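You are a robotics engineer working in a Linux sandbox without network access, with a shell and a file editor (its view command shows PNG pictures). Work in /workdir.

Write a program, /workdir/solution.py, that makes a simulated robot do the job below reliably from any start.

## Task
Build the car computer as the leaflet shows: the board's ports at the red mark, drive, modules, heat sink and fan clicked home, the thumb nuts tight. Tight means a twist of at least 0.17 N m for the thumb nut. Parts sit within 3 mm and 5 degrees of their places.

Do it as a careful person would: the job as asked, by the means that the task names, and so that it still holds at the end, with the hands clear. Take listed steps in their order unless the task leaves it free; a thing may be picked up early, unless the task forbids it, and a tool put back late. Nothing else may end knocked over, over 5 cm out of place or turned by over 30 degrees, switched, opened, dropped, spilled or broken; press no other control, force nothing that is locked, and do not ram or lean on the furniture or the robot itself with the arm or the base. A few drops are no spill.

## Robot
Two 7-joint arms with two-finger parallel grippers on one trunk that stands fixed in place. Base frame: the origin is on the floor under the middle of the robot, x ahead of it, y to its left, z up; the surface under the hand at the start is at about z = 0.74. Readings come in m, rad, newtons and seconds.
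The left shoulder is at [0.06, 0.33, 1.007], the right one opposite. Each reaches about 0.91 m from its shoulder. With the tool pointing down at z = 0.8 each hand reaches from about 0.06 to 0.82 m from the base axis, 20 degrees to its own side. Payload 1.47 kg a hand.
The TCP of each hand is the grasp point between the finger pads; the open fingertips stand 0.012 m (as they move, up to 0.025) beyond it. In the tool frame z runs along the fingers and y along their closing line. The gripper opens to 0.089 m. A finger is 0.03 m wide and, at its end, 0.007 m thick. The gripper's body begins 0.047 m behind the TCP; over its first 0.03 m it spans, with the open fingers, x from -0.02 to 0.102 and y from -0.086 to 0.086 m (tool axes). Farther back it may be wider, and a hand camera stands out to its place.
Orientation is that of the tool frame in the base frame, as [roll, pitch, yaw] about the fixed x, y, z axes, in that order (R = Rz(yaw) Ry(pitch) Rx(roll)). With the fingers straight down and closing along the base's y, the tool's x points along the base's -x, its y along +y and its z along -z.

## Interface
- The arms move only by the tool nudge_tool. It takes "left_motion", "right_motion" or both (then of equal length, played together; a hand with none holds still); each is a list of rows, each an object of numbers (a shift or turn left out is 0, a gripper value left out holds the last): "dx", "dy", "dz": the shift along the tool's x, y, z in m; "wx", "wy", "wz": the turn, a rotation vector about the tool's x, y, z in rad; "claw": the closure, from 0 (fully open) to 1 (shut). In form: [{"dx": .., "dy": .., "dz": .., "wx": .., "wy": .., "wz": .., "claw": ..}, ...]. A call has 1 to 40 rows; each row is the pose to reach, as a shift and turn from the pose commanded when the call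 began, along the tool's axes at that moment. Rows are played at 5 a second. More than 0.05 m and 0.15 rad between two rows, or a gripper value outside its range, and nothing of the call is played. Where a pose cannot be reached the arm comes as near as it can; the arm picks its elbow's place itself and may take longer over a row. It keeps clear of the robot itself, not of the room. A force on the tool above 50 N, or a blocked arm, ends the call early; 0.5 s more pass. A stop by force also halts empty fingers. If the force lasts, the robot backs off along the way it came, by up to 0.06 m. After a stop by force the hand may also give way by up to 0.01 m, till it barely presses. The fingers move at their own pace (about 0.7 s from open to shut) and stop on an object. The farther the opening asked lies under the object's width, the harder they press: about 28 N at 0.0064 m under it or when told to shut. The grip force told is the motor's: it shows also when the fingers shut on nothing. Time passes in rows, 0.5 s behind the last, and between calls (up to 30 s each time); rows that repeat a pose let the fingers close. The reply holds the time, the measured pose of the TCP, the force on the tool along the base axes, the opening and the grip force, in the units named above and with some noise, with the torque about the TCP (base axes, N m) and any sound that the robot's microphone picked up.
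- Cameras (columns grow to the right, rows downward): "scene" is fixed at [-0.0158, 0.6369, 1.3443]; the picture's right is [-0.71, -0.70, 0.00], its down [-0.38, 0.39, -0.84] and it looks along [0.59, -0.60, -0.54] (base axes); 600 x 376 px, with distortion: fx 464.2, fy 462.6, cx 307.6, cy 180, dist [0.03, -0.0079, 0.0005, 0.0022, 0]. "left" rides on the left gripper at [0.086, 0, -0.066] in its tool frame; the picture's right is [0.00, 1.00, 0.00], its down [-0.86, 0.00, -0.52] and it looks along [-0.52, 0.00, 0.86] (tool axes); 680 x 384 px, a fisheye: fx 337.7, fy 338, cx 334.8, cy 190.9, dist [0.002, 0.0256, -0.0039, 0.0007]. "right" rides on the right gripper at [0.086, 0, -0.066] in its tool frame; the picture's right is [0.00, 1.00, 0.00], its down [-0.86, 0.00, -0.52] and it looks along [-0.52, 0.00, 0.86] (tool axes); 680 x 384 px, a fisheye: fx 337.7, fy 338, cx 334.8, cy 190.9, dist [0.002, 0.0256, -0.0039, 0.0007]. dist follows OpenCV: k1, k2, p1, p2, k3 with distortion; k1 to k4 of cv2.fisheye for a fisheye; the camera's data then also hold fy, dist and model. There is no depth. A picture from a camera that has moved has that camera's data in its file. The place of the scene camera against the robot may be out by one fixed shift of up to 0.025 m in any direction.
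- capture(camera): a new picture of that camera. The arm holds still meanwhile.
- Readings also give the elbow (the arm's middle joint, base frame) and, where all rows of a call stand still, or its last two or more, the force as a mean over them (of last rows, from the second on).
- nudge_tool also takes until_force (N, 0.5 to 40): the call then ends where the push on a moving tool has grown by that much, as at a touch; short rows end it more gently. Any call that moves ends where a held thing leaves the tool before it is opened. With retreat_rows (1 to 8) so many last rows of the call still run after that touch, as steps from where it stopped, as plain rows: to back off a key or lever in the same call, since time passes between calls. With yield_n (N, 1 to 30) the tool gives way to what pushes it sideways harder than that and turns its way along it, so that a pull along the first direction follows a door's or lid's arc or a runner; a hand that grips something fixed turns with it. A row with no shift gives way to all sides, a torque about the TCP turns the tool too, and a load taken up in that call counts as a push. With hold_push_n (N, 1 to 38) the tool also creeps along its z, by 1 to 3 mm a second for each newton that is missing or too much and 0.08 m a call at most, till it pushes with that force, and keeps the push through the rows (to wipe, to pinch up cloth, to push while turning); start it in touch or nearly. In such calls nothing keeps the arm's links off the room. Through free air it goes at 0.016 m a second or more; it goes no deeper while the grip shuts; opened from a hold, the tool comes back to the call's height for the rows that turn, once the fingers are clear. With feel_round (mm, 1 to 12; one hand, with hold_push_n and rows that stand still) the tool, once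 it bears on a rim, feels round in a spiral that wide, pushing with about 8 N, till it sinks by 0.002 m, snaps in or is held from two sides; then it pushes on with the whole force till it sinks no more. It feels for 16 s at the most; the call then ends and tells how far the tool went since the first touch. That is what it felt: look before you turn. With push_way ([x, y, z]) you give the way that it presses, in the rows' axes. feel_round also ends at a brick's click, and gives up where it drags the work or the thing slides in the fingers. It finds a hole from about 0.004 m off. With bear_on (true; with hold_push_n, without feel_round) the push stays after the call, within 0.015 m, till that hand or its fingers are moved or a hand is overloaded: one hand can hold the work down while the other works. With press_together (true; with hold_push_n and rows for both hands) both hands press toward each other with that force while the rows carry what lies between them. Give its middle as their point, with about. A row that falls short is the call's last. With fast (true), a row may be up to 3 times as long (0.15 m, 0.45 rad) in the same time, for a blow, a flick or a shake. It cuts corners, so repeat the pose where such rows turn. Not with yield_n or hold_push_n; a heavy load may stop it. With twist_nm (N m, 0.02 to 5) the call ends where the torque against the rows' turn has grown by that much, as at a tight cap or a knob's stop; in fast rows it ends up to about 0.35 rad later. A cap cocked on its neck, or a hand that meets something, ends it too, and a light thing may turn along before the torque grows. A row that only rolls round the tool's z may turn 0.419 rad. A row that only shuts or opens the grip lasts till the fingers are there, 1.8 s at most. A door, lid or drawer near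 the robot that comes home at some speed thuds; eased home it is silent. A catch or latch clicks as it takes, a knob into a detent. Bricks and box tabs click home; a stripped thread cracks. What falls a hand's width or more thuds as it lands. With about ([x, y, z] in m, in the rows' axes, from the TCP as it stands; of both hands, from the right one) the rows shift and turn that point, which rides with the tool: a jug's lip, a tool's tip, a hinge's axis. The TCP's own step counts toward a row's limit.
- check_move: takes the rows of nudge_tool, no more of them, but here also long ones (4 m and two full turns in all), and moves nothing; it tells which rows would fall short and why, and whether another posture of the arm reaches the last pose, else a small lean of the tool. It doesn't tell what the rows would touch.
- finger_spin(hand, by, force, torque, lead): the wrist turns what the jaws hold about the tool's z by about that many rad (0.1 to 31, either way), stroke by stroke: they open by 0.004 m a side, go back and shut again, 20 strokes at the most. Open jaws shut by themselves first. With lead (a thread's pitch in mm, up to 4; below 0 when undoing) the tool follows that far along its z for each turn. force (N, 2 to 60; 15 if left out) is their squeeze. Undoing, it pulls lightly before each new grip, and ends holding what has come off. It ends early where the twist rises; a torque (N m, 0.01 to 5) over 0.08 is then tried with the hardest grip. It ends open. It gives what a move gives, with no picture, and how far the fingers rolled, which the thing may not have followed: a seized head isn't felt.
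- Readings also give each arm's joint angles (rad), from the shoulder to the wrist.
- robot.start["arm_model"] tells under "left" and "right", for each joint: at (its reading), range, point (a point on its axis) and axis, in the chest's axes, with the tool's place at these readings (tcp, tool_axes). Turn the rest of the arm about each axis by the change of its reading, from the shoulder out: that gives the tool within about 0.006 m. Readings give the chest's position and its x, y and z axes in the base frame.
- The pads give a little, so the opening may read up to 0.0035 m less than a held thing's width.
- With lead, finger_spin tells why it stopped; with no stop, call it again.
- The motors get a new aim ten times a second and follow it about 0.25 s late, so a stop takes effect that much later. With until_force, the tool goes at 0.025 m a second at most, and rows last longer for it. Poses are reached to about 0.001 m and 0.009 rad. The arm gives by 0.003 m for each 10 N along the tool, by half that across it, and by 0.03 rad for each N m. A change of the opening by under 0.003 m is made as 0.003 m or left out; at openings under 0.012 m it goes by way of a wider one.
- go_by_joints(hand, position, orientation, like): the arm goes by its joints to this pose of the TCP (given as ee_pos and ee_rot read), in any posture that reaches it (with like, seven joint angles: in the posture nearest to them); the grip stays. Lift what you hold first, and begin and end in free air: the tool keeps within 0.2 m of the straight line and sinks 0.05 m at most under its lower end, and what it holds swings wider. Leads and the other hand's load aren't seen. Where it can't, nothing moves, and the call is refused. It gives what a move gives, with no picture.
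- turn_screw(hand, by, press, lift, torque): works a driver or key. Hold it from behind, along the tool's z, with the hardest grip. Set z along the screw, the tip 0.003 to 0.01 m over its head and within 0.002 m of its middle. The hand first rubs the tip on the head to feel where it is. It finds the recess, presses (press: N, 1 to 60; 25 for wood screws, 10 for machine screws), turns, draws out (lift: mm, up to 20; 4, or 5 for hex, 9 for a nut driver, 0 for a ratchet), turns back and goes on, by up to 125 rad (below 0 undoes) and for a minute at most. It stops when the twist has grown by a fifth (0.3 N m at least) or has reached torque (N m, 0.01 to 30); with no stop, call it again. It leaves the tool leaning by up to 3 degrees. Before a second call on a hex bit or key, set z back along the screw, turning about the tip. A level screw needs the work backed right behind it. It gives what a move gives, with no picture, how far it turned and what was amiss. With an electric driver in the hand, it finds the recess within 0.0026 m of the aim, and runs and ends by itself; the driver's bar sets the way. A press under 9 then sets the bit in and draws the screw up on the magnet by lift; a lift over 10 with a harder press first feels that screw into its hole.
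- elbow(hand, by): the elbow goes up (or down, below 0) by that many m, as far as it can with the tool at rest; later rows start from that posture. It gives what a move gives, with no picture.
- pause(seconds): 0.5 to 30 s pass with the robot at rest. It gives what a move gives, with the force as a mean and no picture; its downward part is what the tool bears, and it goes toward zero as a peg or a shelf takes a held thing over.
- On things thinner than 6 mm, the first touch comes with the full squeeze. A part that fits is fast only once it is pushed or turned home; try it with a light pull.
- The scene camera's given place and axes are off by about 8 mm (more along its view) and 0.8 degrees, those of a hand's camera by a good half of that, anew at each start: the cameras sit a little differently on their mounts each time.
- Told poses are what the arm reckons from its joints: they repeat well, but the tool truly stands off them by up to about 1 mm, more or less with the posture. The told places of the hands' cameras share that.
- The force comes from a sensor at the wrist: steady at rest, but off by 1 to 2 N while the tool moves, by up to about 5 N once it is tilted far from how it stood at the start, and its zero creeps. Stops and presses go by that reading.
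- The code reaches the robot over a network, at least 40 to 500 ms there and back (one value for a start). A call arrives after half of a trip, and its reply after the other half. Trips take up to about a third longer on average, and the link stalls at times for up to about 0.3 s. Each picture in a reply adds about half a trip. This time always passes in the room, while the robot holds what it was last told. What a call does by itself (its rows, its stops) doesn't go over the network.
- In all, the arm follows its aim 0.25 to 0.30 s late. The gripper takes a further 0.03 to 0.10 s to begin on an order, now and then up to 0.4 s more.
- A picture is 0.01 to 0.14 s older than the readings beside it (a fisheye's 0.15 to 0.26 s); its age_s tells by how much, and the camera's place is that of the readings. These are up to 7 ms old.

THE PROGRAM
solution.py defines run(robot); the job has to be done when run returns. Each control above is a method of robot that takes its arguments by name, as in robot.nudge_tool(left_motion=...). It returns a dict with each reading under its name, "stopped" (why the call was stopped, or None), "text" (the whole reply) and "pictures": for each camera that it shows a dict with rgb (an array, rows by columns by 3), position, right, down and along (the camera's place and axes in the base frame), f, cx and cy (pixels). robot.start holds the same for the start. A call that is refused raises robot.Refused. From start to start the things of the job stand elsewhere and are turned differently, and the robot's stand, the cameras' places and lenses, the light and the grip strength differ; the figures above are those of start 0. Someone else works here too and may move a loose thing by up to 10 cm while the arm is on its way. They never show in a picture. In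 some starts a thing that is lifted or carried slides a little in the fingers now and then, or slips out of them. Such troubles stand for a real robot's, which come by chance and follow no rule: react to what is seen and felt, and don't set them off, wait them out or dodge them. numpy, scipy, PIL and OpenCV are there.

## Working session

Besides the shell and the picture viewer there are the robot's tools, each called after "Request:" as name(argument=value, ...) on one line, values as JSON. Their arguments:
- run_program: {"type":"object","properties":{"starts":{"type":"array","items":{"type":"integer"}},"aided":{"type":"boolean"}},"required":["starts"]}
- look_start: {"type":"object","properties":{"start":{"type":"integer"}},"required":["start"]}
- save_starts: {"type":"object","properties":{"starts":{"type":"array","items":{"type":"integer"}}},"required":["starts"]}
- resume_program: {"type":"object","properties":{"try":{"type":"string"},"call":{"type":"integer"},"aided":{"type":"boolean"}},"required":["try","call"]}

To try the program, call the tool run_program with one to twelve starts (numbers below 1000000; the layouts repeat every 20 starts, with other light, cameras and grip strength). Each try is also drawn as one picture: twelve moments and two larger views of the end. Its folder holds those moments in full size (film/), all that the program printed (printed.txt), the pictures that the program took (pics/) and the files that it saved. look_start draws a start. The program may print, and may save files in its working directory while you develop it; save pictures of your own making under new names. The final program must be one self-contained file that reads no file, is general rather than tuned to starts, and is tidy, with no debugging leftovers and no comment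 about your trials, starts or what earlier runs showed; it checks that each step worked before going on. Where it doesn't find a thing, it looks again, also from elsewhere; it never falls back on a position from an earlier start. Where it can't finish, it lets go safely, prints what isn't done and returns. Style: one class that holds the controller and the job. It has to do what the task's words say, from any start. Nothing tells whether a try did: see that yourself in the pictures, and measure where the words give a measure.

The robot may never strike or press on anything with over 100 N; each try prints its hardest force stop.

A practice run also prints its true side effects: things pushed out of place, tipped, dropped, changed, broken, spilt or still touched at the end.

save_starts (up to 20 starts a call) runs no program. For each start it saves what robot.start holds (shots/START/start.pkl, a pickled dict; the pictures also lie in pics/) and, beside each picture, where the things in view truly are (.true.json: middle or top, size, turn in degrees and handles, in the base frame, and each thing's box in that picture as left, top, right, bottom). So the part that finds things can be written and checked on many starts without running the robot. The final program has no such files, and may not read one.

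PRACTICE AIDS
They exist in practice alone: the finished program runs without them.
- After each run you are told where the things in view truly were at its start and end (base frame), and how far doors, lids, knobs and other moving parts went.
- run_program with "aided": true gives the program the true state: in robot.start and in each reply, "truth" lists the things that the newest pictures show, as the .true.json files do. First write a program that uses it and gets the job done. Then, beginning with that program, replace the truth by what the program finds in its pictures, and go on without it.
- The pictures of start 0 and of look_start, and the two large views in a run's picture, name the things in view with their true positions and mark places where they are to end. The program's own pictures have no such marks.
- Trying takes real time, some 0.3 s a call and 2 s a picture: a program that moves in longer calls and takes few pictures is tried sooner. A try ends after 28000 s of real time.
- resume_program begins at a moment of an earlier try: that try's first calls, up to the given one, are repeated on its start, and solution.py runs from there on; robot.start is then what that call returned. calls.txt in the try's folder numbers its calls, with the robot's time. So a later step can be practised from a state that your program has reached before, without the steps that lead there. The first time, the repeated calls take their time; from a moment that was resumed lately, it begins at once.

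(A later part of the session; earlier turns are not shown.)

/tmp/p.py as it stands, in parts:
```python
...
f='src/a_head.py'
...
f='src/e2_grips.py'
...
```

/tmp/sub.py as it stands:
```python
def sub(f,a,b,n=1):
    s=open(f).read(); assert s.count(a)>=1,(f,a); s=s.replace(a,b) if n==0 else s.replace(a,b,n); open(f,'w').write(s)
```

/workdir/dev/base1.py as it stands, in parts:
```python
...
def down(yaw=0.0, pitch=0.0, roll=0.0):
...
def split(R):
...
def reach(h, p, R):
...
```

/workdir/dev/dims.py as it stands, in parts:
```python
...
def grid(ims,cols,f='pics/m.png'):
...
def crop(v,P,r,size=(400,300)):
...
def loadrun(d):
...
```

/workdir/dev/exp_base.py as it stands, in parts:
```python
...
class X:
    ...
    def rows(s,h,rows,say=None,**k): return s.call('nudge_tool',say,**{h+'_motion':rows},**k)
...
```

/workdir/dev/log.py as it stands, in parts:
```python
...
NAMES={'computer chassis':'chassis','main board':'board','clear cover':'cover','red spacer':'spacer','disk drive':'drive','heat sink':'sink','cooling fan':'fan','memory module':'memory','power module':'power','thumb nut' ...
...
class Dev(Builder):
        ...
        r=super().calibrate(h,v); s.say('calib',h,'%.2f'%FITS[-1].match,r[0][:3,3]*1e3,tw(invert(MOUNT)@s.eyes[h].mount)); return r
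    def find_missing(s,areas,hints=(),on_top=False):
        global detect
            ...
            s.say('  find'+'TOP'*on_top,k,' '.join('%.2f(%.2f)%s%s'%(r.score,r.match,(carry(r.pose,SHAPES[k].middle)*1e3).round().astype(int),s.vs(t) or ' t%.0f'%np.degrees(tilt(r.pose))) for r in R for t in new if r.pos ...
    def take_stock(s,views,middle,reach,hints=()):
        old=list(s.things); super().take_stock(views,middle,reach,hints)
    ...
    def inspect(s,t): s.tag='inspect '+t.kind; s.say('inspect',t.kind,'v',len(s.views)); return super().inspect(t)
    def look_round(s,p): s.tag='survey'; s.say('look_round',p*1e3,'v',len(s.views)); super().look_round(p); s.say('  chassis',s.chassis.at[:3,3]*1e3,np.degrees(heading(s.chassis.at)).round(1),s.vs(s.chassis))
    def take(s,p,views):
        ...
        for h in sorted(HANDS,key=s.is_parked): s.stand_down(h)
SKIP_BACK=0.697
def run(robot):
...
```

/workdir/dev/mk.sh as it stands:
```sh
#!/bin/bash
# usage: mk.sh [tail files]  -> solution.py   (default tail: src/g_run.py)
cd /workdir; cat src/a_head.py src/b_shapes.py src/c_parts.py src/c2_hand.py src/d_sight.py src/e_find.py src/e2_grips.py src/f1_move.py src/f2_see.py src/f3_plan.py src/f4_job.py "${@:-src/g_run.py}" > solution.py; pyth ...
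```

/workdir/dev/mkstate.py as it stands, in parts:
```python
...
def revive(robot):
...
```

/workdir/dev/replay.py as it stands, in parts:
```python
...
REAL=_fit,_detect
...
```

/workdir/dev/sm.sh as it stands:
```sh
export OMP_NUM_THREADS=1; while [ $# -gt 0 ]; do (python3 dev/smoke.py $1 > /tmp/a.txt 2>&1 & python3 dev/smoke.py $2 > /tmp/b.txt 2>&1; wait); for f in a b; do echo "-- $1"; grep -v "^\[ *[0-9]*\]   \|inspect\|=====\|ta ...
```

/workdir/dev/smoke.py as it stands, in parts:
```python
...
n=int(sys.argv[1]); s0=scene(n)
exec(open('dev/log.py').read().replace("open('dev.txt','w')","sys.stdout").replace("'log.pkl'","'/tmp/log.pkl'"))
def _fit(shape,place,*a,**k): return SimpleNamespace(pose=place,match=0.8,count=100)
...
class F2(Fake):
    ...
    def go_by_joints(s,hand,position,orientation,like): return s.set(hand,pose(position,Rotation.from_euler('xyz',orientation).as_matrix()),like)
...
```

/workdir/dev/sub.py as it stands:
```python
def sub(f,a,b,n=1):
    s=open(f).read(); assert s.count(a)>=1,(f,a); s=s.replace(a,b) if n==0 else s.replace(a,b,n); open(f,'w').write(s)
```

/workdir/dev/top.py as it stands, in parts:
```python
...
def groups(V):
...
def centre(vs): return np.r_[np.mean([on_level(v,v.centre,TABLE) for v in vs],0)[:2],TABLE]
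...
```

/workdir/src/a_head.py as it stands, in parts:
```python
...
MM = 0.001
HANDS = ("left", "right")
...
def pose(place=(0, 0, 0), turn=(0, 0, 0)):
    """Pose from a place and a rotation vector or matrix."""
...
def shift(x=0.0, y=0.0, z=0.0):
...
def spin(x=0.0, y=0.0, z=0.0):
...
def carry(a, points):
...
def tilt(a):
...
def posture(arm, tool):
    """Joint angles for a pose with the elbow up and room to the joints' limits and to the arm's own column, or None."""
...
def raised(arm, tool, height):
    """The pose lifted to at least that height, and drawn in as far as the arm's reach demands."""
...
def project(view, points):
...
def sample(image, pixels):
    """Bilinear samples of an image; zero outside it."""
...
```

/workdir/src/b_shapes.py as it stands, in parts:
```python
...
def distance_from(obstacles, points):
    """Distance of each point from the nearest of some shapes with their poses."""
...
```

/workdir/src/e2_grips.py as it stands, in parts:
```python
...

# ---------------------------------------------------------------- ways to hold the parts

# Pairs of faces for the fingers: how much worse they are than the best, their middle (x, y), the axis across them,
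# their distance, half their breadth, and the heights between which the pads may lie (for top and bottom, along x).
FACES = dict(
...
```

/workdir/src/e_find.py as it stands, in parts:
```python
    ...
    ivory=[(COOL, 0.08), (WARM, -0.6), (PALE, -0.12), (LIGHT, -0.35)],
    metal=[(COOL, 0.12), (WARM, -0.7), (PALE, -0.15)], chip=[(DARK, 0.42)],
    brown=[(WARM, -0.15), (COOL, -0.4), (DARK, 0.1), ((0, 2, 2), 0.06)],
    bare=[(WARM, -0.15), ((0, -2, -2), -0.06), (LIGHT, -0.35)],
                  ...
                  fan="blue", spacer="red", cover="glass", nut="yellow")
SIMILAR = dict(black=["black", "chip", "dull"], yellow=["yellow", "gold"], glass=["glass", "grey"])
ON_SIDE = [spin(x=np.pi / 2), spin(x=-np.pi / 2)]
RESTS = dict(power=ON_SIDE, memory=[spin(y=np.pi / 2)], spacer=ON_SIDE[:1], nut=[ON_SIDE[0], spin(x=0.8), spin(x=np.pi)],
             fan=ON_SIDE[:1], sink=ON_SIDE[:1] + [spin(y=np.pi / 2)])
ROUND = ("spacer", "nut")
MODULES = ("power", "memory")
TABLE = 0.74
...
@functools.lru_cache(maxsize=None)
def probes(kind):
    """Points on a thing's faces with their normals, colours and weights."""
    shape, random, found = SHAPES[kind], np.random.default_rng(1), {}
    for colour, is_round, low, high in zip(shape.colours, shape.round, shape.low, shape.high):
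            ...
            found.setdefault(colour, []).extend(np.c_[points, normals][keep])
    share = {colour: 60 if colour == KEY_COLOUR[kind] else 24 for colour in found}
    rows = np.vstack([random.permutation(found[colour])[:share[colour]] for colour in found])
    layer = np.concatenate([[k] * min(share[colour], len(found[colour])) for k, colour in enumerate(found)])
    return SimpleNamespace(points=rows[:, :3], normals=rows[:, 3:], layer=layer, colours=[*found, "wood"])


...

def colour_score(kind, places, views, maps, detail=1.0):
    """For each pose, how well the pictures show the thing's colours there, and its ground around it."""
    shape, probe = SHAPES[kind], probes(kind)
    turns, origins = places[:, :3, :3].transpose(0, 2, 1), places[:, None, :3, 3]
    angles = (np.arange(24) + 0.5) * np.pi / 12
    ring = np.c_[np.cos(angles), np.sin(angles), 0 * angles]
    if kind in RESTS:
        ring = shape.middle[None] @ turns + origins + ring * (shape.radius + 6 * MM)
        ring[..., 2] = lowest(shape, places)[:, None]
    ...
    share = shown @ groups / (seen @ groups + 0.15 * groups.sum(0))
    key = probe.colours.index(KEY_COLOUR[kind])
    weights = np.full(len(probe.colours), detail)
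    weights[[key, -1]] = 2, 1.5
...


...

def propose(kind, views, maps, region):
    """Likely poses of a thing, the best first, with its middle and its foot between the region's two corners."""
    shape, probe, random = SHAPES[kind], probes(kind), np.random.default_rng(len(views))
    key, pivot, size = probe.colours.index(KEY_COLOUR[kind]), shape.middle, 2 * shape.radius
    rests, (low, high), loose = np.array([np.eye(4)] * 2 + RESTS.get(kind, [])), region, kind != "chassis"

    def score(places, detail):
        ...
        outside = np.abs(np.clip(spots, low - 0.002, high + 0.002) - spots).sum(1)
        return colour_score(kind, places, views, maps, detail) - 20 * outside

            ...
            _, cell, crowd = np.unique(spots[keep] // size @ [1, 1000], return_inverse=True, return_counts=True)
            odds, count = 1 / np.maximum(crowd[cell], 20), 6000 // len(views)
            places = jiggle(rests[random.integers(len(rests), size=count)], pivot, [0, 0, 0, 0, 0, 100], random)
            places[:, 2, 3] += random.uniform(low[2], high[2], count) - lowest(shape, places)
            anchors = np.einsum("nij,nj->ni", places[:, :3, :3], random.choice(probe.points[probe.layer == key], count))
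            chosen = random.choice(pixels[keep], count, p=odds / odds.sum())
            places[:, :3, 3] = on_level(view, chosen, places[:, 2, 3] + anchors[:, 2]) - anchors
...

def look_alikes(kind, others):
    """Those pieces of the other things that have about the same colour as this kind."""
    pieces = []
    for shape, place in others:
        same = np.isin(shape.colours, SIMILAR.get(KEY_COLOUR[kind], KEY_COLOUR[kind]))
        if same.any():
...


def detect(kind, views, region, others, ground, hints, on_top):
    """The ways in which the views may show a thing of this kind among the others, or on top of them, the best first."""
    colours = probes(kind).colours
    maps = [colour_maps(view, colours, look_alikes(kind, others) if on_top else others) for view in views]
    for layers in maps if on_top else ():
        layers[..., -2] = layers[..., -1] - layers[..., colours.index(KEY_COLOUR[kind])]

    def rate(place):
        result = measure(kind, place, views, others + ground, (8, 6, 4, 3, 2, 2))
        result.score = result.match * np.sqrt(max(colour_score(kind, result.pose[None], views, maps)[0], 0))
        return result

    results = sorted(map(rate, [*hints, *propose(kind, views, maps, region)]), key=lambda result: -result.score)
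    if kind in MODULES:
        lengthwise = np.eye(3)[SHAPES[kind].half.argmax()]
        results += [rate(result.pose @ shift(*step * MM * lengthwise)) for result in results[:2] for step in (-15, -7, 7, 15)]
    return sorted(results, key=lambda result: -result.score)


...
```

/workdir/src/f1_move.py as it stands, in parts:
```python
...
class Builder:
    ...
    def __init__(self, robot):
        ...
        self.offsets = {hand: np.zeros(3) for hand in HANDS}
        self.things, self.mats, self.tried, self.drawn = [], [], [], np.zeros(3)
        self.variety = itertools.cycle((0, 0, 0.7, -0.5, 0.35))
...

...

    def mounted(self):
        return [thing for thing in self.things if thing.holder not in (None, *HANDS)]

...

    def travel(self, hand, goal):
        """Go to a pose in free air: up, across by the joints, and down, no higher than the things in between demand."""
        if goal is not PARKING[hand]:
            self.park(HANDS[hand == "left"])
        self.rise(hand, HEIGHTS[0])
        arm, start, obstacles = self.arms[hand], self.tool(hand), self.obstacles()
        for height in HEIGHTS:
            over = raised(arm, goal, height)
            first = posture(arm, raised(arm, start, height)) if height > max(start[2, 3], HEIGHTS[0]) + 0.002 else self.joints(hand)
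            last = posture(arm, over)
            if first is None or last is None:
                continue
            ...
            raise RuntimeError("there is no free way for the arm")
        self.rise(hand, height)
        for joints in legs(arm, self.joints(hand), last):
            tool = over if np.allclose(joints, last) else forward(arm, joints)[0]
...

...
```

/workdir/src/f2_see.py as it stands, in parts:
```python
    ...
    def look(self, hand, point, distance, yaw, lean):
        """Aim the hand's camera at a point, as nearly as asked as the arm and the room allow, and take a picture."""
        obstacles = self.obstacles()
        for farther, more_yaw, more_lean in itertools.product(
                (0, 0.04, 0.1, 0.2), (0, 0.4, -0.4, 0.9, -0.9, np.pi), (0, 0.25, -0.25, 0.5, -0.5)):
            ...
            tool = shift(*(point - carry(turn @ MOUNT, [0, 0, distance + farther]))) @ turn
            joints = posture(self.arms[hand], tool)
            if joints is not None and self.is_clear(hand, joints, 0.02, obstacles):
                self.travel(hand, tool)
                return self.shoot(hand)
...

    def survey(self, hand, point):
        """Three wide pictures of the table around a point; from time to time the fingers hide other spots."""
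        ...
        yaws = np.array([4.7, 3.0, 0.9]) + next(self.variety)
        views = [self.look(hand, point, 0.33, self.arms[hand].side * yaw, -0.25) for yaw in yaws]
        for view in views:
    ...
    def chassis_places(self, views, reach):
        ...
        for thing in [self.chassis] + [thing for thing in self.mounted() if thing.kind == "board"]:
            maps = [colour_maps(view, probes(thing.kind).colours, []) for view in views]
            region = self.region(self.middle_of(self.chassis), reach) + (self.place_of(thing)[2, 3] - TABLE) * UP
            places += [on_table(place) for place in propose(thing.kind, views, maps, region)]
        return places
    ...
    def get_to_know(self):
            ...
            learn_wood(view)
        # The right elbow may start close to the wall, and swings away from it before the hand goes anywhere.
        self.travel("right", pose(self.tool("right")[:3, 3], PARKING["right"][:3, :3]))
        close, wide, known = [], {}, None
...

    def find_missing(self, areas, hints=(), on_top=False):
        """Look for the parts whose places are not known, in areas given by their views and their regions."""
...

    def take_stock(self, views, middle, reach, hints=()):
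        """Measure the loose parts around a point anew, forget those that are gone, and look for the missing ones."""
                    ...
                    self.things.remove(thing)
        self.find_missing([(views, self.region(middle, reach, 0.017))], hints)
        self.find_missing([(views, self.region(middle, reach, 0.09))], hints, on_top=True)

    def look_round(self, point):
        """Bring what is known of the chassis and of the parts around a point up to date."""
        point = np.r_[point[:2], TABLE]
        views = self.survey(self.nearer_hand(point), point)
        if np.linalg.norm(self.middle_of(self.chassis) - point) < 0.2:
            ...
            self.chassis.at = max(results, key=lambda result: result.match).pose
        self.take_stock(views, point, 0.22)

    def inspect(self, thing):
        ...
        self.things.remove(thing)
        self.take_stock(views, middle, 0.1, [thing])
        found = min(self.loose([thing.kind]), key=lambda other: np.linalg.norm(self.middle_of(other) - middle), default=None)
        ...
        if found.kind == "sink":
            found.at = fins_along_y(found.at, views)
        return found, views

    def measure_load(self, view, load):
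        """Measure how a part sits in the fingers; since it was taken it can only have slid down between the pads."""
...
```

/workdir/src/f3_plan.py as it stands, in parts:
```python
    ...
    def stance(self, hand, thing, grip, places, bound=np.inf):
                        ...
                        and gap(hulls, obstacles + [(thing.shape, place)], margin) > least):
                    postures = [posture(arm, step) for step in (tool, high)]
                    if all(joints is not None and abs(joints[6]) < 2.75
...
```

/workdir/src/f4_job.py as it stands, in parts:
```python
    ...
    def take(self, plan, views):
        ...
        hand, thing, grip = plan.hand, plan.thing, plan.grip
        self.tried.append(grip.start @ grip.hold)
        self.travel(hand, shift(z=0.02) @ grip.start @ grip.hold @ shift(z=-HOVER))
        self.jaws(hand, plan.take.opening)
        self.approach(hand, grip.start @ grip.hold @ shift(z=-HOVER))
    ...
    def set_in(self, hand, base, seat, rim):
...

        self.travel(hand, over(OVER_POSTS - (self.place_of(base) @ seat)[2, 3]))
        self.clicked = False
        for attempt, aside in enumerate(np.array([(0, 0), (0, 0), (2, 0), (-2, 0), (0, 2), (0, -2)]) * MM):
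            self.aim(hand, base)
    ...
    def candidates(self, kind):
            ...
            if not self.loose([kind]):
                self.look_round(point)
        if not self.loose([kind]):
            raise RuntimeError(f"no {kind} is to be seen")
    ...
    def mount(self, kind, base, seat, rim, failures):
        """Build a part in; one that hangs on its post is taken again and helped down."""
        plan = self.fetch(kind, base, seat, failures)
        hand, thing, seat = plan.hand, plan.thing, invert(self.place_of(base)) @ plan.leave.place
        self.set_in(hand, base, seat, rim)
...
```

```bash
cd /workdir; cat > dev/lost2.py <<'E'
exec(open('dev/top.py').read().split("if __name__")[0])
CASES=[(60,'memory',612),(62,'board',324),(62,'drive',142),(64,'power',583),(64,'memory',1220),(64,'sink',1940),(65,'memory',602),(65,'sink',880),(68,'memory',760),(68,'power',397),(69,'memory',580),(69,'nut',2443),(69,'nut',2614),(71,'drive',172),(72,'memory',510),(72,'fan',1325),(73,'memory',630),(73,'fan',1475),(73,'cover',2535),(65,'cover',2248)]
last=None
for n,kind,t in CASES:
    if len(sys.argv)>1 and kind not in sys.argv[1:]: continue
    d=f'runs/019_start{n}'
    if last!=n: V=None; V=loadrun(d)[0]; last=n
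    G=groups(V); k=max(k for k,(i,j) in enumerate(G) if V[j-1].meta['clock']<=t+1 and V[i].tag=='survey'); hint=[]
    for i,j in G[k:k+2]:
        vs=V[i:j]; c=centre(vs); T=[x for v in V[i:i+9] for x in v.meta['truth'] if NAMES.get(x['name'])==kind]; T=min(T,key=lambda x:np.linalg.norm(x['centre']-c))
        if np.linalg.norm((T['centre']-c)[:2])>0.2 or (hint and vs[0].tag!='inspect '+kind): continue
        s=revive(d,j-1); s.things=[x for x in s.things if not(x.kind==kind and x.holder is None and np.linalg.norm(s.middle_of(x)-T['centre'])<0.04)]
        for v in vs: v.eye.wood=v.meta['wood']; v.eye.mount=v.meta['mount']
        others=s.obstacles(s.room,*s.mats); ground=[(m.shape,m.at) for m in s.mats]; out=[]; t0=time.time(); A=[]
        for top in (False,True):
            R=REAL[1](kind,vs,s.region(c,0.22 if j-i==3 else 0.1,0.09 if top else 0.017),others,ground,hint,top); A+=R
            e=[np.linalg.norm(carry(r.pose,SHAPES[kind].middle)-T['centre'])*1e3 for r in R]
            good=[(r,x) for r,x in zip(R,e) if x<8][:2]; bad=[(r,x) for r,x in zip(R,e) if x>=8][:1]
            out.append(' '.join('%.2f(%.2f) e%.0f t%.0f;'%(r.score,r.match,x,np.degrees(tilt(r.pose))) for r,x in good)+' bad '+' '.join('%.2f e%.0f'%(r.score,x) for r,x in bad))
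        hint=[max(A,key=lambda r:r.score).pose] if A else [np.eye(4)]
        print(n,kind,vs[0].tag[:3],'t%d'%T.get('tilt',0),'%.0fs'%(time.time()-t0),' | '.join(out),flush=True)
E
OMP_NUM_THREADS=2 python3 dev/lost2.py; free -m | head -2
```

```text
60 memory sur t59 4s  bad  |  bad 0.27 e246
62 board sur t31 10s  bad 0.08 e62 |  bad 0.27 e9
62 drive sur t0 3s  bad  | 0.64(0.69) e1 t0; 0.61(0.65) e4 t0; bad 0.28 e30
62 drive ins t0 3s 0.00(0.61) e1 t0; bad  | 0.55(0.61) e1 t0; 0.55(0.61) e1 t0; bad 0.26 e32
64 power sur t178 2s  bad  |  bad 0.10 e253
64 memory sur t1 2s  bad  |  bad 0.29 e222
64 sink sur t44 4s 0.37(0.44) e6 t24; bad 0.25 e227 |  bad 0.21 e223
65 memory sur t90 11s 0.68(0.82) e5 t90; 0.68(0.82) e5 t90; bad 0.49 e16 | 0.67(0.82) e5 t90; 0.66(0.79) e2 t90; bad 0.49 e16
65 memory ins t90 8s 0.70(0.80) e5 t90; 0.70(0.80) e5 t90; bad 0.49 e16 | 0.70(0.80) e5 t90; 0.70(0.79) e5 t90; bad 0.50 e16
65 sink sur t18 5s 0.62(0.70) e2 t19; bad 0.26 e15 | 0.63(0.70) e2 t20; 0.62(0.69) e2 t20; bad 0.47 e18
65 sink ins t18 5s 0.37(0.49) e2 t19; 0.23(0.29) e6 t4; bad 0.22 e44 | 0.38(0.49) e2 t19; bad 0.20 e17
68 memory sur t4 4s  bad  |  bad 0.33 e171
68 power sur t92 3s  bad  | 0.41(0.56) e7 t99; 0.37(0.51) e3 t98; bad 0.30 e8
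69 memory sur t1 3s  bad  |  bad 0.24 e259
69 nut sur t180 5s 0.55(0.64) e1 t45; 0.54(0.63) e3 t47; bad 0.41 e12 | 0.52(0.59) e2 t39; 0.50(0.58) e1 t46; bad 0.28 e24
69 nut ins t180 3s 0.60(0.70) e1 t180; 0.50(0.57) e2 t0; bad 0.21 e14 | 0.48(0.55) e2 t0; 0.46(0.54) e4 t1; bad 0.30 e10
69 nut sur t180 4s 0.57(0.68) e1 t44; 0.56(0.66) e2 t45; bad 0.41 e9 | 0.57(0.66) e2 t45; 0.56(0.65) e2 t44; bad 0.28 e25
69 nut ins t180 4s 0.49(0.58) e2 t0; 0.39(0.49) e2 t0; bad 0.28 e26 | 0.45(0.55) e2 t0; 0.39(0.49) e2 t0; bad 0.22 e18
71 drive sur t152 4s  bad 0.08 e208 |  bad 0.08 e221
72 memory sur t8 8s  bad 0.13 e17 |  bad 0.36 e259
72 fan sur t0 2s  bad  | 0.28(0.29) e6 t4; bad 0.32 e38
73 memory sur t164 3s  bad  |  bad 0.35 e228
73 fan sur t165 1s  bad  |  bad 0.20 e199
73 cover sur t35 5s  bad 0.17 e275 |  bad 0.18 e261
65 cover sur t0 5s  bad 0.14 e111 |  bad 0.17 e119
               total        used        free      shared  buff/cache   available
Mem:            3984         351        2869          13         989        3632
```

```bash
cd /workdir; cat > dev/e2.py <<'E'
exec(open('dev/top.py').read().split("if __name__")[0])
np.set_printoptions(precision=2,suppress=True,linewidth=200)
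ims=[]
for d in ['runs/019_start65','runs/019_start71','runs/019_start77','runs/019_start78','runs/014_start53']:
    V=None; V=loadrun(d)[0]
    for i,j in groups(V):
        if V[i].tag!='inspect memory' or j>=len(V): continue
        P=[p for k,p,h in V[j].meta['things'] if k=='memory' and h is None]
        if not P or tilt(P[0])<0.6 or tilt(P[0])>2.5: continue
        P=P[0]; T=[x for x in V[i].meta['truth'] if NAMES.get(x['name'])=='memory']
        print(d,i,(carry(P,SHAPES['memory'].middle)-T[0]['centre'])*1e3 if T else '')
        for v in V[i:j]:
            v.eye.wood=v.meta['wood']; v.eye.mount=v.meta['mount']; tone=tones(v)-np.median(v.eye.wood,axis=0).astype(np.float32)
            for z in (-3,1.8,32.2,37):
                pts=carry(P,np.c_[np.zeros(40),np.linspace(-30,30,40),np.full(40,z)]*MM); t=sample(tone,project(v,pts)); print('  %5.1f'%z,t.mean(0),end='')
            print(); ims.append(crop(v,carry(P,SHAPES['memory'].middle),0.05,(320,240)))
grid(ims[:12],4)
E
python3 dev/e2.py
```

```text
runs/019_start65 64 [-1.75 -4.54  0.8 ]
   -3.0 [-0.85 -0.42 -0.01]    1.8 [-0.74 -0.47 -0.05]   32.2 [-0.45 -0.36 -0.11]   37.0 [-0.21 -0.02 -0.02]
   -3.0 [-1.06 -0.19  0.27]    1.8 [-1.5  -0.11 -0.02]   32.2 [-0.77  0.05 -0.28]   37.0 [-0.75  0.07 -0.08]
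runs/014_start53 38 [-0.41 -1.01  0.82]
   -3.0 [-0.72  0.03 -0.02]    1.8 [-0.48 -0.14 -0.17]   32.2 [-0.6  -0.03 -0.01]   37.0 [-0.59  0.08  0.  ]
   -3.0 [-0.68  0.03 -0.03]    1.8 [-0.1  -0.11 -0.07]   32.2 [-1.06  0.04  0.02]   37.0 [-0.83  0.1  -0.01]
runs/014_start53 43 [-0.71 -0.8   0.76]
   -3.0 [-0.68  0.02 -0.01]    1.8 [-0.43 -0.13 -0.18]   32.2 [-0.56 -0.01  0.  ]   37.0 [-0.55  0.07  0.01]
   -3.0 [-0.66  0.04 -0.05]    1.8 [-0.19 -0.11 -0.08]   32.2 [-1.04  0.05  0.01]   37.0 [-0.84  0.1  -0.02]
runs/014_start53 48 [-0.52 -0.87  0.98]
   -3.0 [-0.68  0.03 -0.03]    1.8 [-0.45 -0.13 -0.18]   32.2 [-0.56 -0.06 -0.01]   37.0 [-0.55  0.07  0.  ]
   -3.0 [-0.66  0.04 -0.04]    1.8 [-0.18 -0.12 -0.08]   32.2 [-1.04  0.05  0.01]   37.0 [-0.82  0.1  -0.01]
runs/014_start53 53 [-0.51 -0.71  0.44]
   -3.0 [-0.68  0.02 -0.02]    1.8 [-0.45 -0.13 -0.17]   32.2 [-0.57 -0.06 -0.01]   37.0 [-0.55  0.07  0.  ]
   -3.0 [-0.7   0.04 -0.04]    1.8 [-0.19 -0.11 -0.08]   32.2 [-1.03  0.05  0.01]   37.0 [-0.83  0.1  -0.01]
```

View /workdir/pics/m.png

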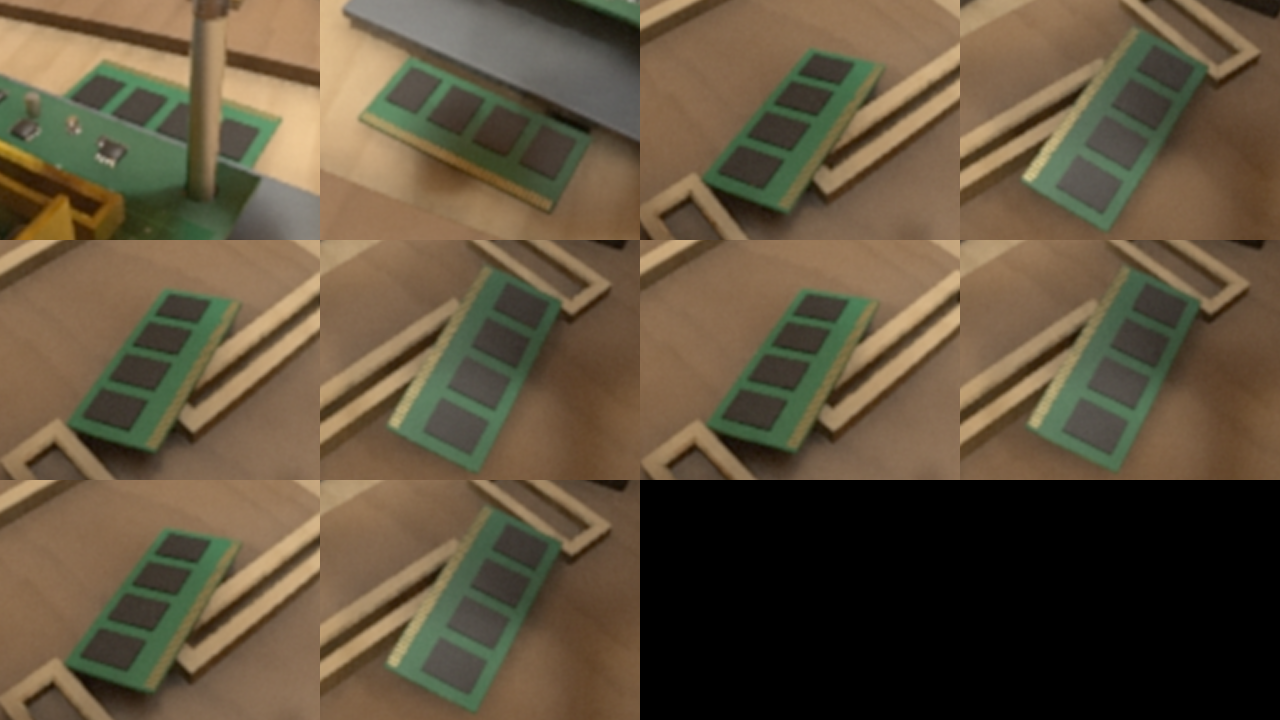

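```bash
cd /workdir; cp -r src old/src_ctx9a; python3 - <<'E'
exec(open('dev/sub.py').read())
f='src/e_find.py'
sub(f,'''    metal=[(COOL, 0.12), (WARM, -0.7), (PALE, -0.15)], chip=[(DARK, 0.42)],
''','''    metal=[(COOL, 0.12), (WARM, -0.7), (PALE, -0.15)], chip=[(DARK, 0.42)], contacts=[(DEEP, 0.15), (WARM, -0.12)],
''')
sub(f,'''SIMILAR = dict(black=["black", "chip", "dull"], yellow=["yellow", "gold"], glass=["glass", "grey"])
''','''KEY_ON_TOP = dict(KEY_COLOUR, memory="chip")
SIMILAR = dict(black=["black", "chip", "dull"], chip=["black", "dull"], yellow=["yellow", "gold"], glass=["glass", "grey"])
''')
sub(f,'''ROUND = ("spacer", "nut")
''','''# The poses that a part's own is easily taken for.
MIX_UPS = dict(power=[shift(x=step * MM) for step in (-15, -7, 7, 15)], memory=[shift(y=step * MM) for step in (-15, -7, 7, 15)],
               nut=[shift(z=0.021) @ spin(x=np.pi)])
ROUND = ("spacer", "nut")
''')
sub(f,'''def probes(kind):
    """Points on a thing's faces with their normals, colours and weights."""
''','''def probes(kind, key):
    """Points on a thing's faces with their normals and colours, most of them of the key colour."""
''')
sub(f,"60 if colour == KEY_COLOUR[kind] else 24","60 if colour == key else 24")
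sub(f,'''    return SimpleNamespace(points=rows[:, :3], normals=rows[:, 3:], layer=layer, colours=[*found, "wood"])''',
'''    return SimpleNamespace(kind=kind, points=rows[:, :3], normals=rows[:, 3:], layer=layer, colours=[*found, "wood"],
                           key=list(found).index(key))''')
sub(f,"def colour_score(kind, places,","def colour_score(probe, places,")
sub(f,"    shape, probe = SHAPES[kind], probes(kind)\n","    shape, key = SHAPES[probe.kind], probe.key\n")
sub(f,"    if kind in RESTS:\n        ring","    if probe.kind in RESTS:\n        ring")
sub(f,"    key = probe.colours.index(KEY_COLOUR[kind])\n    weights","    weights")
sub(f,'''def propose(kind, views, maps, region):
    """Likely poses of a thing, the best first, with its middle and its foot between the region's two corners."""
    shape, probe, random = SHAPES[kind], probes(kind), np.random.default_rng(len(views))
    key, pivot, size = probe.colours.index(KEY_COLOUR[kind]), shape.middle, 2 * shape.radius
    rests, (low, high), loose = np.array([np.eye(4)] * 2 + RESTS.get(kind, [])), region, kind != "chassis"
''','''def propose(probe, views, maps, region, askew=0.0):
    """Likely poses of a thing, the best first, with its middle and its foot between the region's two corners."""
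    shape, random = SHAPES[probe.kind], np.random.default_rng(len(views))
    key, pivot, size = probe.key, shape.middle, 2 * shape.radius
    rests, (low, high), loose = np.array([np.eye(4)] * 2 + RESTS.get(probe.kind, [])), region, probe.kind != "chassis"
''')
sub(f,"return colour_score(kind, places, views, maps, detail) - 20","return colour_score(probe, places, views, maps, detail) - 20")
sub(f,'''            places[:, 2, 3] += random.uniform(low[2]''','''            places[::2] = jiggle(places[::2], pivot, [0, 0, 0, askew, askew, 0], random) if askew else places[::2]
            places[:, 2, 3] += random.uniform(low[2]''')
sub(f,'''def look_alikes(kind, others):
    """Those pieces of the other things that have about the same colour as this kind."""''','''def look_alikes(colour, others):
    """Those pieces of the other things that have about this colour."""''')
sub(f,"SIMILAR.get(KEY_COLOUR[kind], KEY_COLOUR[kind])","SIMILAR.get(colour, colour)")
sub(f,'''    colours = probes(kind).colours
    maps = [colour_maps(view, colours, look_alikes(kind, others) if on_top else others) for view in views]
    for layers in maps if on_top else ():
        layers[..., -2] = layers[..., -1] - layers[..., colours.index(KEY_COLOUR[kind])]
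''','''    key = (KEY_ON_TOP if on_top else KEY_COLOUR)[kind]
    probe = probes(kind, key)
    maps = [colour_maps(view, probe.colours, look_alikes(key, others) if on_top else others) for view in views]
    for layers in maps if on_top else ():
        layers[..., -2] = layers[..., -1] - layers[..., probe.key]
''')
sub(f,"colour_score(kind, result.pose[None]","colour_score(probe, result.pose[None]")
sub(f,'''*propose(kind, views, maps, region)]), key=lambda result: -result.score)
    if kind in MODULES:
        lengthwise = np.eye(3)[SHAPES[kind].half.argmax()]
        results += [rate(result.pose @ shift(*step * MM * lengthwise)) for result in results[:2] for step in (-15, -7, 7, 15)]
''','''*propose(probe, views, maps, region, 0.4 * on_top)]), key=lambda result: -result.score)
    results += [rate(result.pose @ other) for result in results[:2] for other in MIX_UPS.get(kind, [])]
''')
f='src/f2_see.py'
sub(f,'''            maps = [colour_maps(view, probes(thing.kind).colours, []) for view in views]
''','''            probe = probes(thing.kind, KEY_COLOUR[thing.kind])
            maps = [colour_maps(view, probe.colours, []) for view in views]
''')
sub(f,"propose(thing.kind, views, maps, region)","propose(probe, views, maps, region)")
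sub(f,'''            found.at = fins_along_y(found.at, views)
''','''            found.at = fins_along_y(found.at, views)
        if found.kind == "memory" and tilt(found.at) > 0.5:
            found.at = contacts_down(found.at, views)
''')
sub('src/e2_grips.py','''

# ---------------------------------------------------------------- ways to hold the parts
''','''

def contacts_down(place, views):
    """The memory's pose, turned so that its own z axis begins at the edge that shows the gold of the contacts."""
    strip = np.linspace([0, -30, 1.8], [0, 30, 1.8], 40) * MM
    return max(place, place @ shift(z=0.0342) @ spin(x=np.pi), key=lambda at: from_above(views, ["contacts"], carry(at, strip)).sum())


# ---------------------------------------------------------------- ways to hold the parts
''')
E
OMP_NUM_THREADS=2 python3 dev/lost2.py memory board nut power sink fan
```

```text
60 memory sur t59 3s  bad  | 0.54(0.63) e6 t110; 0.53(0.62) e6 t110; bad 0.46 e16
62 board sur t31 8s  bad 0.08 e62 | 0.61(0.68) e1 t31; bad 0.12 e58
64 power sur t178 2s  bad  |  bad 0.10 e252
64 memory sur t1 3s  bad  | 0.35(0.43) e1 t3; 0.34(0.41) e2 t5; bad 0.36 e16
64 sink sur t44 4s 0.37(0.44) e6 t24; bad 0.25 e227 |  bad 0.18 e280
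65 memory sur t90 8s 0.68(0.82) e5 t90; 0.68(0.82) e5 t90; bad 0.49 e16 |  bad 0.44 e111
65 memory ins t90 9s 0.70(0.80) e5 t90; 0.70(0.80) e5 t90; bad 0.49 e16 | 0.67(0.80) e5 t90; 0.66(0.78) e5 t90; bad 0.48 e16
65 sink sur t18 4s 0.62(0.70) e2 t19; bad 0.26 e15 | 0.63(0.70) e2 t19; bad 0.10 e187
65 sink ins t18 5s 0.37(0.48) e2 t19; 0.23(0.29) e6 t4; bad 0.22 e44 | 0.37(0.48) e2 t19; 0.27(0.35) e2 t0; bad 0.23 e23
68 memory sur t4 3s  bad  |  bad 0.26 e23
68 power sur t92 2s  bad  |  bad 0.27 e63
69 memory sur t1 3s  bad  |  bad 0.37 e27
69 nut sur t180 5s 0.55(0.64) e1 t45; 0.54(0.63) e3 t47; bad 0.41 e12 | 0.63(0.77) e1 t180; 0.56(0.64) e4 t46; bad 0.30 e9
69 nut ins t180 4s 0.61(0.73) e1 t180; 0.60(0.70) e1 t180; bad 0.21 e14 | 0.62(0.73) e1 t180; 0.62(0.73) e1 t180; bad 0.25 e9
69 nut sur t180 5s 0.57(0.68) e1 t44; 0.56(0.66) e2 t45; bad 0.41 e9 | 0.64(0.78) e1 t180; 0.57(0.66) e2 t44; bad 0.41 e10
69 nut ins t180 4s 0.56(0.72) e1 t180; 0.56(0.69) e1 t180; bad 0.28 e26 | 0.57(0.72) e1 t180; 0.56(0.68) e1 t180; bad 0.25 e12
72 memory sur t8 7s  bad 0.13 e17 | 0.21(0.24) e6 t37; bad 0.27 e93
72 fan sur t0 2s  bad  |  bad 0.58 e37
73 memory sur t164 3s  bad  | 0.45(0.55) e1 t17; 0.44(0.54) e1 t17; bad 0.35 e16
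73 fan sur t165 1s  bad  |  bad 0.24 e191
```

```bash
cd /workdir; python3 - <<'E'
exec(open('dev/sub.py').read())
f='src/e_find.py'
sub(f,'''            odds, count = 1 / np.maximum(crowd[cell], 20), 6000 // len(views)
            places = jiggle(rests[random.integers(len(rests), size=count)], pivot, [0, 0, 0, 0, 0, 100], random)
            places[::2] = jiggle(places[::2], pivot, [0, 0, 0, askew, askew, 0], random) if askew else places[::2]
''','''            odds, count = 1 / np.maximum(crowd[cell], 20), 6000 // len(views)
            places = jiggle(rests[random.integers(len(rests), size=count)], pivot, [0, 0, 0, 0, 0, 100], random)
            if askew:
                places, count = np.concatenate([places, jiggle(places, pivot, [0, 0, 0, 0.4, 0.4, 0], random)]), 2 * count
''')
sub(f,"region, askew=0.0):","region, askew=False):")
sub(f,"region, 0.4 * on_top)","region, on_top)")
f='src/f1_move.py'
sub(f,"self.things, self.mats, self.tried, self.drawn = [], [], [], np.zeros(3)","self.things, self.mats, self.tried, self.aims, self.drawn = [], [], [], {}, np.zeros(3)")
s=open(f).read()
a=s.index("    def travel(self"); b=s.index("        self.rise(hand, height)\n        for joints in legs")
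s=s[:a]+'''    def route(self, hand, goal):
        """The lowest height at which the arm is free to cross over to a pose, with the pose and the posture there; or None."""
        arm, start, obstacles = self.arms[hand], self.tool(hand), self.obstacles()
        for height in HEIGHTS:
            over = raised(arm, goal, height)
            first = posture(arm, raised(arm, start, height)) if height > max(start[2, 3], HEIGHTS[0]) + 0.002 else self.joints(hand)
            last = posture(arm, over)
            if first is not None and last is not None:
                count = 4 + int(np.abs(last - first) @ [30, 30, 20, 20, 10, 10, 4])
                if all(self.is_clear(hand, joints, 0.014, obstacles) for joints in np.linspace(first, last, count)):
                    return height, over, last
        return None

    def travel(self, hand, goal):
        """Go to a pose in free air: up, across by the joints, and down; if need be by way of the parking place."""
        self.rise(hand, HEIGHTS[0])
        if goal is not PARKING[hand]:
            self.park(HANDS[hand == "left"])
            if not self.route(hand, goal):
                self.park(hand)
        route = self.route(hand, goal)
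        if not route:
            raise RuntimeError("there is no free way for the arm")
        arm, (height, over, last) = self.arms[hand], route
'''+s[b:]
open(f,'w').write(s)
sub(f,'''        self.rise(hand, HEIGHTS[0])
        if goal is not PARKING[hand]:
            self.park(HANDS[hand == "left"])
            if not self.route(hand, goal):
                self.park(hand)
        route = self.route(hand, goal)
''','''        if goal is not PARKING[hand]:
            self.park(HANDS[hand == "left"])
        self.rise(hand, HEIGHTS[0])
        route = self.route(hand, goal)
        if not route and goal is not PARKING[hand]:
            self.park(hand)
            route = self.route(hand, goal)
''')
f='src/f2_see.py'
sub(f,'''        obstacles = self.obstacles()
        for farther''','''        arm, obstacles = self.arms[hand], self.obstacles()
        for farther''')
sub(f,'''            joints = posture(self.arms[hand], tool)
            if joints is not None and self.is_clear(hand, joints, 0.02, obstacles):
''','''            postures = (posture(arm, step) for step in (tool, raised(arm, tool, HEIGHTS[0])))
            if all(joints is not None and self.is_clear(hand, joints, 0.02, obstacles) for joints in postures):
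''')
sub(f,'''        # The right elbow may start close to the wall, and swings away from it before the hand goes anywhere.
''','''        # The right hand or its elbow may start close to the wall, and come away from it before going anywhere else.
        self.park("left")
        self.move("right", shift(y=max(PARKING["right"][1, 3] + 0.02 - self.tool("right")[1, 3], 0)) @ self.tool("right"))
''')
s=open(f).read()
a=s.index("    def find_missing("); b=s.index("    def take_stock(")
s=s[:a]+'''    def is_possible(self, kind, place):
        """Whether a loose part can be in this pose: not in the table or in another thing, and within reach."""
        shape = SHAPES[kind]
        middle = carry(place, shape.middle)
        # A part that is high over the table may have one of the chassis' posts through its middle.
        taken = self.obstacles(self.room, *self.mats, self.chassis if middle[2] > TABLE + 0.035 else None)
        return (lowest(shape, place) > TABLE - 0.005 and self.best_reach(middle)[0] > -0.08
                and distance_from(taken, middle[None]) > min(0.003, shape.half.min() / 3))

    def find_missing(self, areas, known=None, on_top=False):
        """Look for the parts whose places are not known, in areas given by their views and their regions.

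        It takes less to be believed for a part that is found where it was known to be.
        """
        ground = [(mat.shape, mat.at) for mat in self.mats]
        for kind, (count, least) in STOCK.items():
            hints = [known.at] if known and known.kind == kind else []
            likely = [self.mats[-1].at @ holder for holder in HOLDERS.get(kind, [])] + self.aims.get(kind, []) * on_top
            for _ in range(min(count, 2)):
                if self.count(kind) == count:
                    break
                others = self.obstacles(self.room, *self.mats)
                results = [result for views, region in areas
                           for result in detect(kind, views, region, others, ground, hints + likely, on_top)]
                for result in sorted(results, key=lambda result: -result.score):
                    again = hints and np.linalg.norm(carry(result.pose, known.shape.middle) - self.middle_of(known)) < 0.006
                    enough = 0.8 * least if again and result.match > 0.45 else min(least + 0.12 * on_top, 0.55)
                    if result.score > enough and self.count(kind) < count and self.is_possible(kind, result.pose):
                        self.add(kind, result.pose)

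'''+s[b:]
open(f,'w').write(s)
sub(f,"def take_stock(self, views, middle, reach, hints=()):","def take_stock(self, views, middle, reach, known=None):")
sub(f,"0.017))], hints)","0.017))], known)")
sub(f,"0.09))], hints, on_top=True)","0.09))], known, on_top=True)")
sub(f,"self.take_stock(views, middle, 0.1, [thing])","self.take_stock(views, middle, 0.1, thing)")
sub('src/f1_move.py','''    def mounted(self):''','''    def count(self, kind):
        return sum(thing.kind == kind for thing in self.things)

    def mounted(self):''')
f='src/f3_plan.py'
sub(f,"postures = [posture(arm, step) for step in (tool, high)]","postures = [posture(arm, step) for step in (tool, raised(arm, high, HEIGHTS[0]))]")
f='src/f4_job.py'
sub(f,'''        self.tried.append(grip.start @ grip.hold)
''','''        self.tried.append(grip.start @ grip.hold)
        self.clicked = False
''')
sub(f,'''[2, 3]))
        self.clicked = False
''','''[2, 3]))
''')
sub(f,'''        plan = self.fetch(kind, base, seat, failures)
''','''        self.aims = {kind: [self.place_of(base) @ seat @ shift(z=rim)]}
        for thing in self.loose([kind]) if self.clicked and kind in CLICKING else ():
            if np.linalg.norm(self.off_seat(thing, base, seat)) < 0.004:
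                thing.holder, thing.at = base, seat
                return
        plan = self.fetch(kind, base, seat, failures)
''')
sub(f,'''"""Build a part in; one that hangs on its post is taken again and helped down."""''','''"""Build a part in, unless it has fallen in with a click; one that hangs on its post is taken again and helped down."""''')
f='dev/log.py'
sub(f,"def find_missing(s,areas,hints=(),on_top=False)","def find_missing(s,areas,hints=None,on_top=False)")
sub(f,"def take_stock(s,views,middle,reach,hints=())","def take_stock(s,views,middle,reach,hints=None)")
E
sed -i 's/others,ground,hint,top)/others,ground,hint+([s.place_of(next(t for t in s.things if t.kind==ST[1]))@shift(*np.array(ST[2])*MM)@shift(z=ST[3]*MM)] if top else []),top)/; s/^    d=f.runs/    ST=next(x for x in STEPS if x[0]==kind); d=f'"'"'runs/' dev/lost2.py;  OMP_NUM_THREADS=2 python3 dev/lost2.py memory power fan cover | cut -d'|' -f1,2 | sed 's/[0-9]*s .*|/|/'; bash dev/sm.sh 22 20
```

```text
60 memory sur t59 | 0.52(0.60) e6 t104; 0.36(0.43) e7 t44; bad 0.43 e17
64 power sur t178 |  bad 0.14 e264
64 memory sur t1 | 0.36(0.44) e2 t6; 0.36(0.43) e1 t4; bad 0.36 e16
65 memory sur t90 |  bad 0.30 e91
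65 memory in| 0.67(0.80) e5 t90; 0.66(0.78) e5 t90; bad 0.48 e16
68 memory sur t4 | 0.51(0.60) e2 t7; 0.50(0.58) e2 t7; bad 0.42 e16
68 power sur t92 | 0.20(0.34) e5 t93; 0.20(0.35) e6 t94; bad 0.26 e14
69 memory sur t1 | 0.39(0.48) e1 t2; 0.30(0.41) e6 t2; bad 0.29 e18
72 memory sur t8 | 0.35(0.40) e2 t8; 0.35(0.40) e2 t8; bad 0.34 e35
72 fan sur t0 | 0.29(0.30) e1 t20; 0.21(0.23) e5 t21; bad 0.28 e43
73 memory sur t164 | 0.46(0.56) e1 t15; 0.45(0.55) e1 t16; bad 0.35 e16
73 fan sur t165 |  bad 0.33 e220
73 cover sur t35 |  bad 0.22 e244
65 cover sur t0 |  bad 0.19 e16
-- 22
[   2] look_round [ 359.3 -155.2 1085.3] v 0
[ 437] put [292.7 -74.9 740. ] t0
The computer is built.
-- 20
[ 221] take spacer left c2.3 w14 d15 slant 0/0 open 28/22 v39
The computer is built.
```

```bash
cd /workdir; python3 - <<'E'
exec(open('dev/sub.py').read())
f='src/f2_see.py'
sub(f,'''    def survey(self, hand, point):''','''    def survey(self, hand, point, distance=0.33):''')
sub(f,"self.look(hand, point, 0.33, self","self.look(hand, point, distance, self")
sub(f,"def look_round(self, point):","def look_round(self, point, distance=0.33):")
sub(f,"self.survey(self.nearer_hand(point), point)","self.survey(self.nearer_hand(point), point, distance)")
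sub(f,"self.take_stock(views, point, 0.22)","self.take_stock(views, point, distance * 2 / 3)")
f='src/f4_job.py'
sub(f,'''                self.look_round(point)
        if not''','''                self.look_round(point, 0.26 if point is middle else 0.33)
        if not''')
f='dev/log.py'
sub(f,"def look_round(s,p):","def look_round(s,p,*a):")
sub(f,"super().look_round(p);","super().look_round(p,*a);")
sub(f,"SKIP_BACK=0.697","SKIP_BACK=0")
E
bash dev/sm.sh 21 23 24 26 27 28 30 32 34 34
```

```text
-- 21
[ 277] take spacer right c5.5 w14 d3 slant 34/56 open 28/28 v51
[ 286] put [ 521.  -173.4  748. ] t0
[ 457] put [ 396.  -198.4  740. ] t0
The computer is built.
-- 23
[   4] take chassis left c5.6 w62 d5 slant 0/0 open 67/67 v0
[  15] SLIDE chassis True [-40.  10.   0.]
[  15] look_round [610.2  55.4 787. ] v 1
[  58] take board left c6.8 w10 d4 slant 7/11 open 24/24 v11
[  87] take power left c6.6 w44 d6 slant 45/45 open 58/58 v17
[  96] put [469.2 255.4 740. ] t0
[ 296] take spacer right c2.3 w14 d15 slant 0/0 open 28/22 v53
[ 358] take cover right c3.4 w48 d13 slant 11/11 open 62/62 v65
[ 483] put [ 544.2 -119.6  748. ] t0
[ 524] take cover left c2.0 w48 d15 slant 0/0 open 62/56 v97
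[ 533] SLIDE cover True [0. 0. 0.]
The computer is built.
-- 24
[   2] look_round [ 346.4 -182.7 1111.7] v 0
[  73] take power left c2.1 w10 d15 slant 0/0 open 15/24 v16
[ 224] take spacer right c2.5 w14 d15 slant 0/0 open 28/22 v42
[ 284] take spacer right c5.8 w14 d5 slant 45/45 open 28/28 v54
[ 293] put [ 618.5 -224.   748. ] t0
[ 466] put [ 618.5 -299.   748. ] t0
The computer is built.
-- 26
[   2] take chassis left c5.6 w62 d5 slant 0/0 open 67/67 v0
[  13] SLIDE chassis True [-70.  20.   0.]
[  13] look_round [627.   85.9 787. ] v 1
[  56] take board left c2.4 w10 d6 slant 0/0 open 24/24 v11
[ 269] take spacer right c5.4 w14 d14 slant 22/22 open 28/22 v49
[ 426] put [ 495.  -139.1  740. ] t0
[ 486] put [ 495.  -164.1  740. ] t0
[ 524] take cover left c2.5 w12 d15 slant 0/0 open 26/17 v97
[ 536] SLIDE cover True [-28.   8.   0.]
The computer is built.
-- 27
[ 218] take spacer right c5.8 w14 d5 slant 45/45 open 28/28 v39
[ 227] put [ 468.5 -126.8  748. ] t0
[ 274] take spacer right c4.5 w14 d5 slant 56/34 open 28/28 v49
[ 283] put [ 493.5 -126.8  748. ] t0
[ 330] take spacer right c6.9 w14 d6 slant 40/45 open 19/28 v59
[ 339] put [ 443.5 -126.8  748. ] t0
The computer is built.
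-- 28
[ 283] look_round [ 570.  -175.2  749. ] v 49
[ 299] take spacer left c2.4 w14 d15 slant 0/0 open 28/22 v54
[ 325] take cover right c2.1 w12 d13 slant 11/11 open 26/26 v60
[ 450] take nut right c2.3 w25 d11 slant 0/0 open 39/39 v84
The computer is built.
-- 30
[   2] look_round [ 356.6 -162.2 1103.7] v 0
[ 286] take spacer right c4.5 w14 d5 slant 56/34 open 28/28 v54
[ 295] put [ 444.1 -107.7  748. ] t0
[ 436] put [ 519.1 -107.7  748. ] t0
[ 495] put [ 519.1 -107.7  748. ] t0
The computer is built.
-- 32
The computer is built.
-- 34
[   2] look_round [ 346.1 -183.4 1111.9] v 0
[  45] take board left c2.0 w18 d10 slant 0/0 open 32/32 v10
[  74] take power left c7.2 w44 d5 slant 34/56 open 58/58 v16
[  83] put [596.2 318.9 748. ] t0
[ 256] take spacer right c5.0 w14 d14 slant 22/22 open 28/22 v46
[ 286] take spacer right c5.8 w14 d5 slant 45/45 open 28/28 v52
[ 295] put [ 546.2 -156.1  748. ] t0
[ 344] take spacer right c4.5 w14 d4 slant 34/56 open 28/28 v62
[ 353] put [ 446.2 -181.1  740. ] t0
[ 466] put [ 521.2 -156.1  748. ] t0
The computer is built.
-- 34
[   2] look_round [ 346.1 -183.4 1111.9] v 0
[  45] take board left c2.0 w18 d10 slant 0/0 open 32/32 v10
[  74] take power left c7.2 w44 d5 slant 34/56 open 58/58 v16
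[  83] put [596.2 318.9 748. ] t0
[ 256] take spacer right c5.0 w14 d14 slant 22/22 open 28/22 v46
[ 286] take spacer right c5.8 w14 d5 slant 45/45 open 28/28 v52
[ 295] put [ 546.2 -156.1  748. ] t0
[ 344] take spacer right c4.5 w14 d4 slant 34/56 open 28/28 v62
[ 353] put [ 446.2 -181.1  740. ] t0
[ 466] put [ 521.2 -156.1  748. ] t0
The computer is built.
```

```bash
cd /workdir; dev/mk.sh dev/log.py; cp -r src old/src_run020; grep -n "CAP=\|SKIP_BACK=" solution.py
```

```text
1726:LOG=open('dev.txt','w'); FITS=[]; CAP=2700; TRIES=5
1835:SKIP_BACK=0
```

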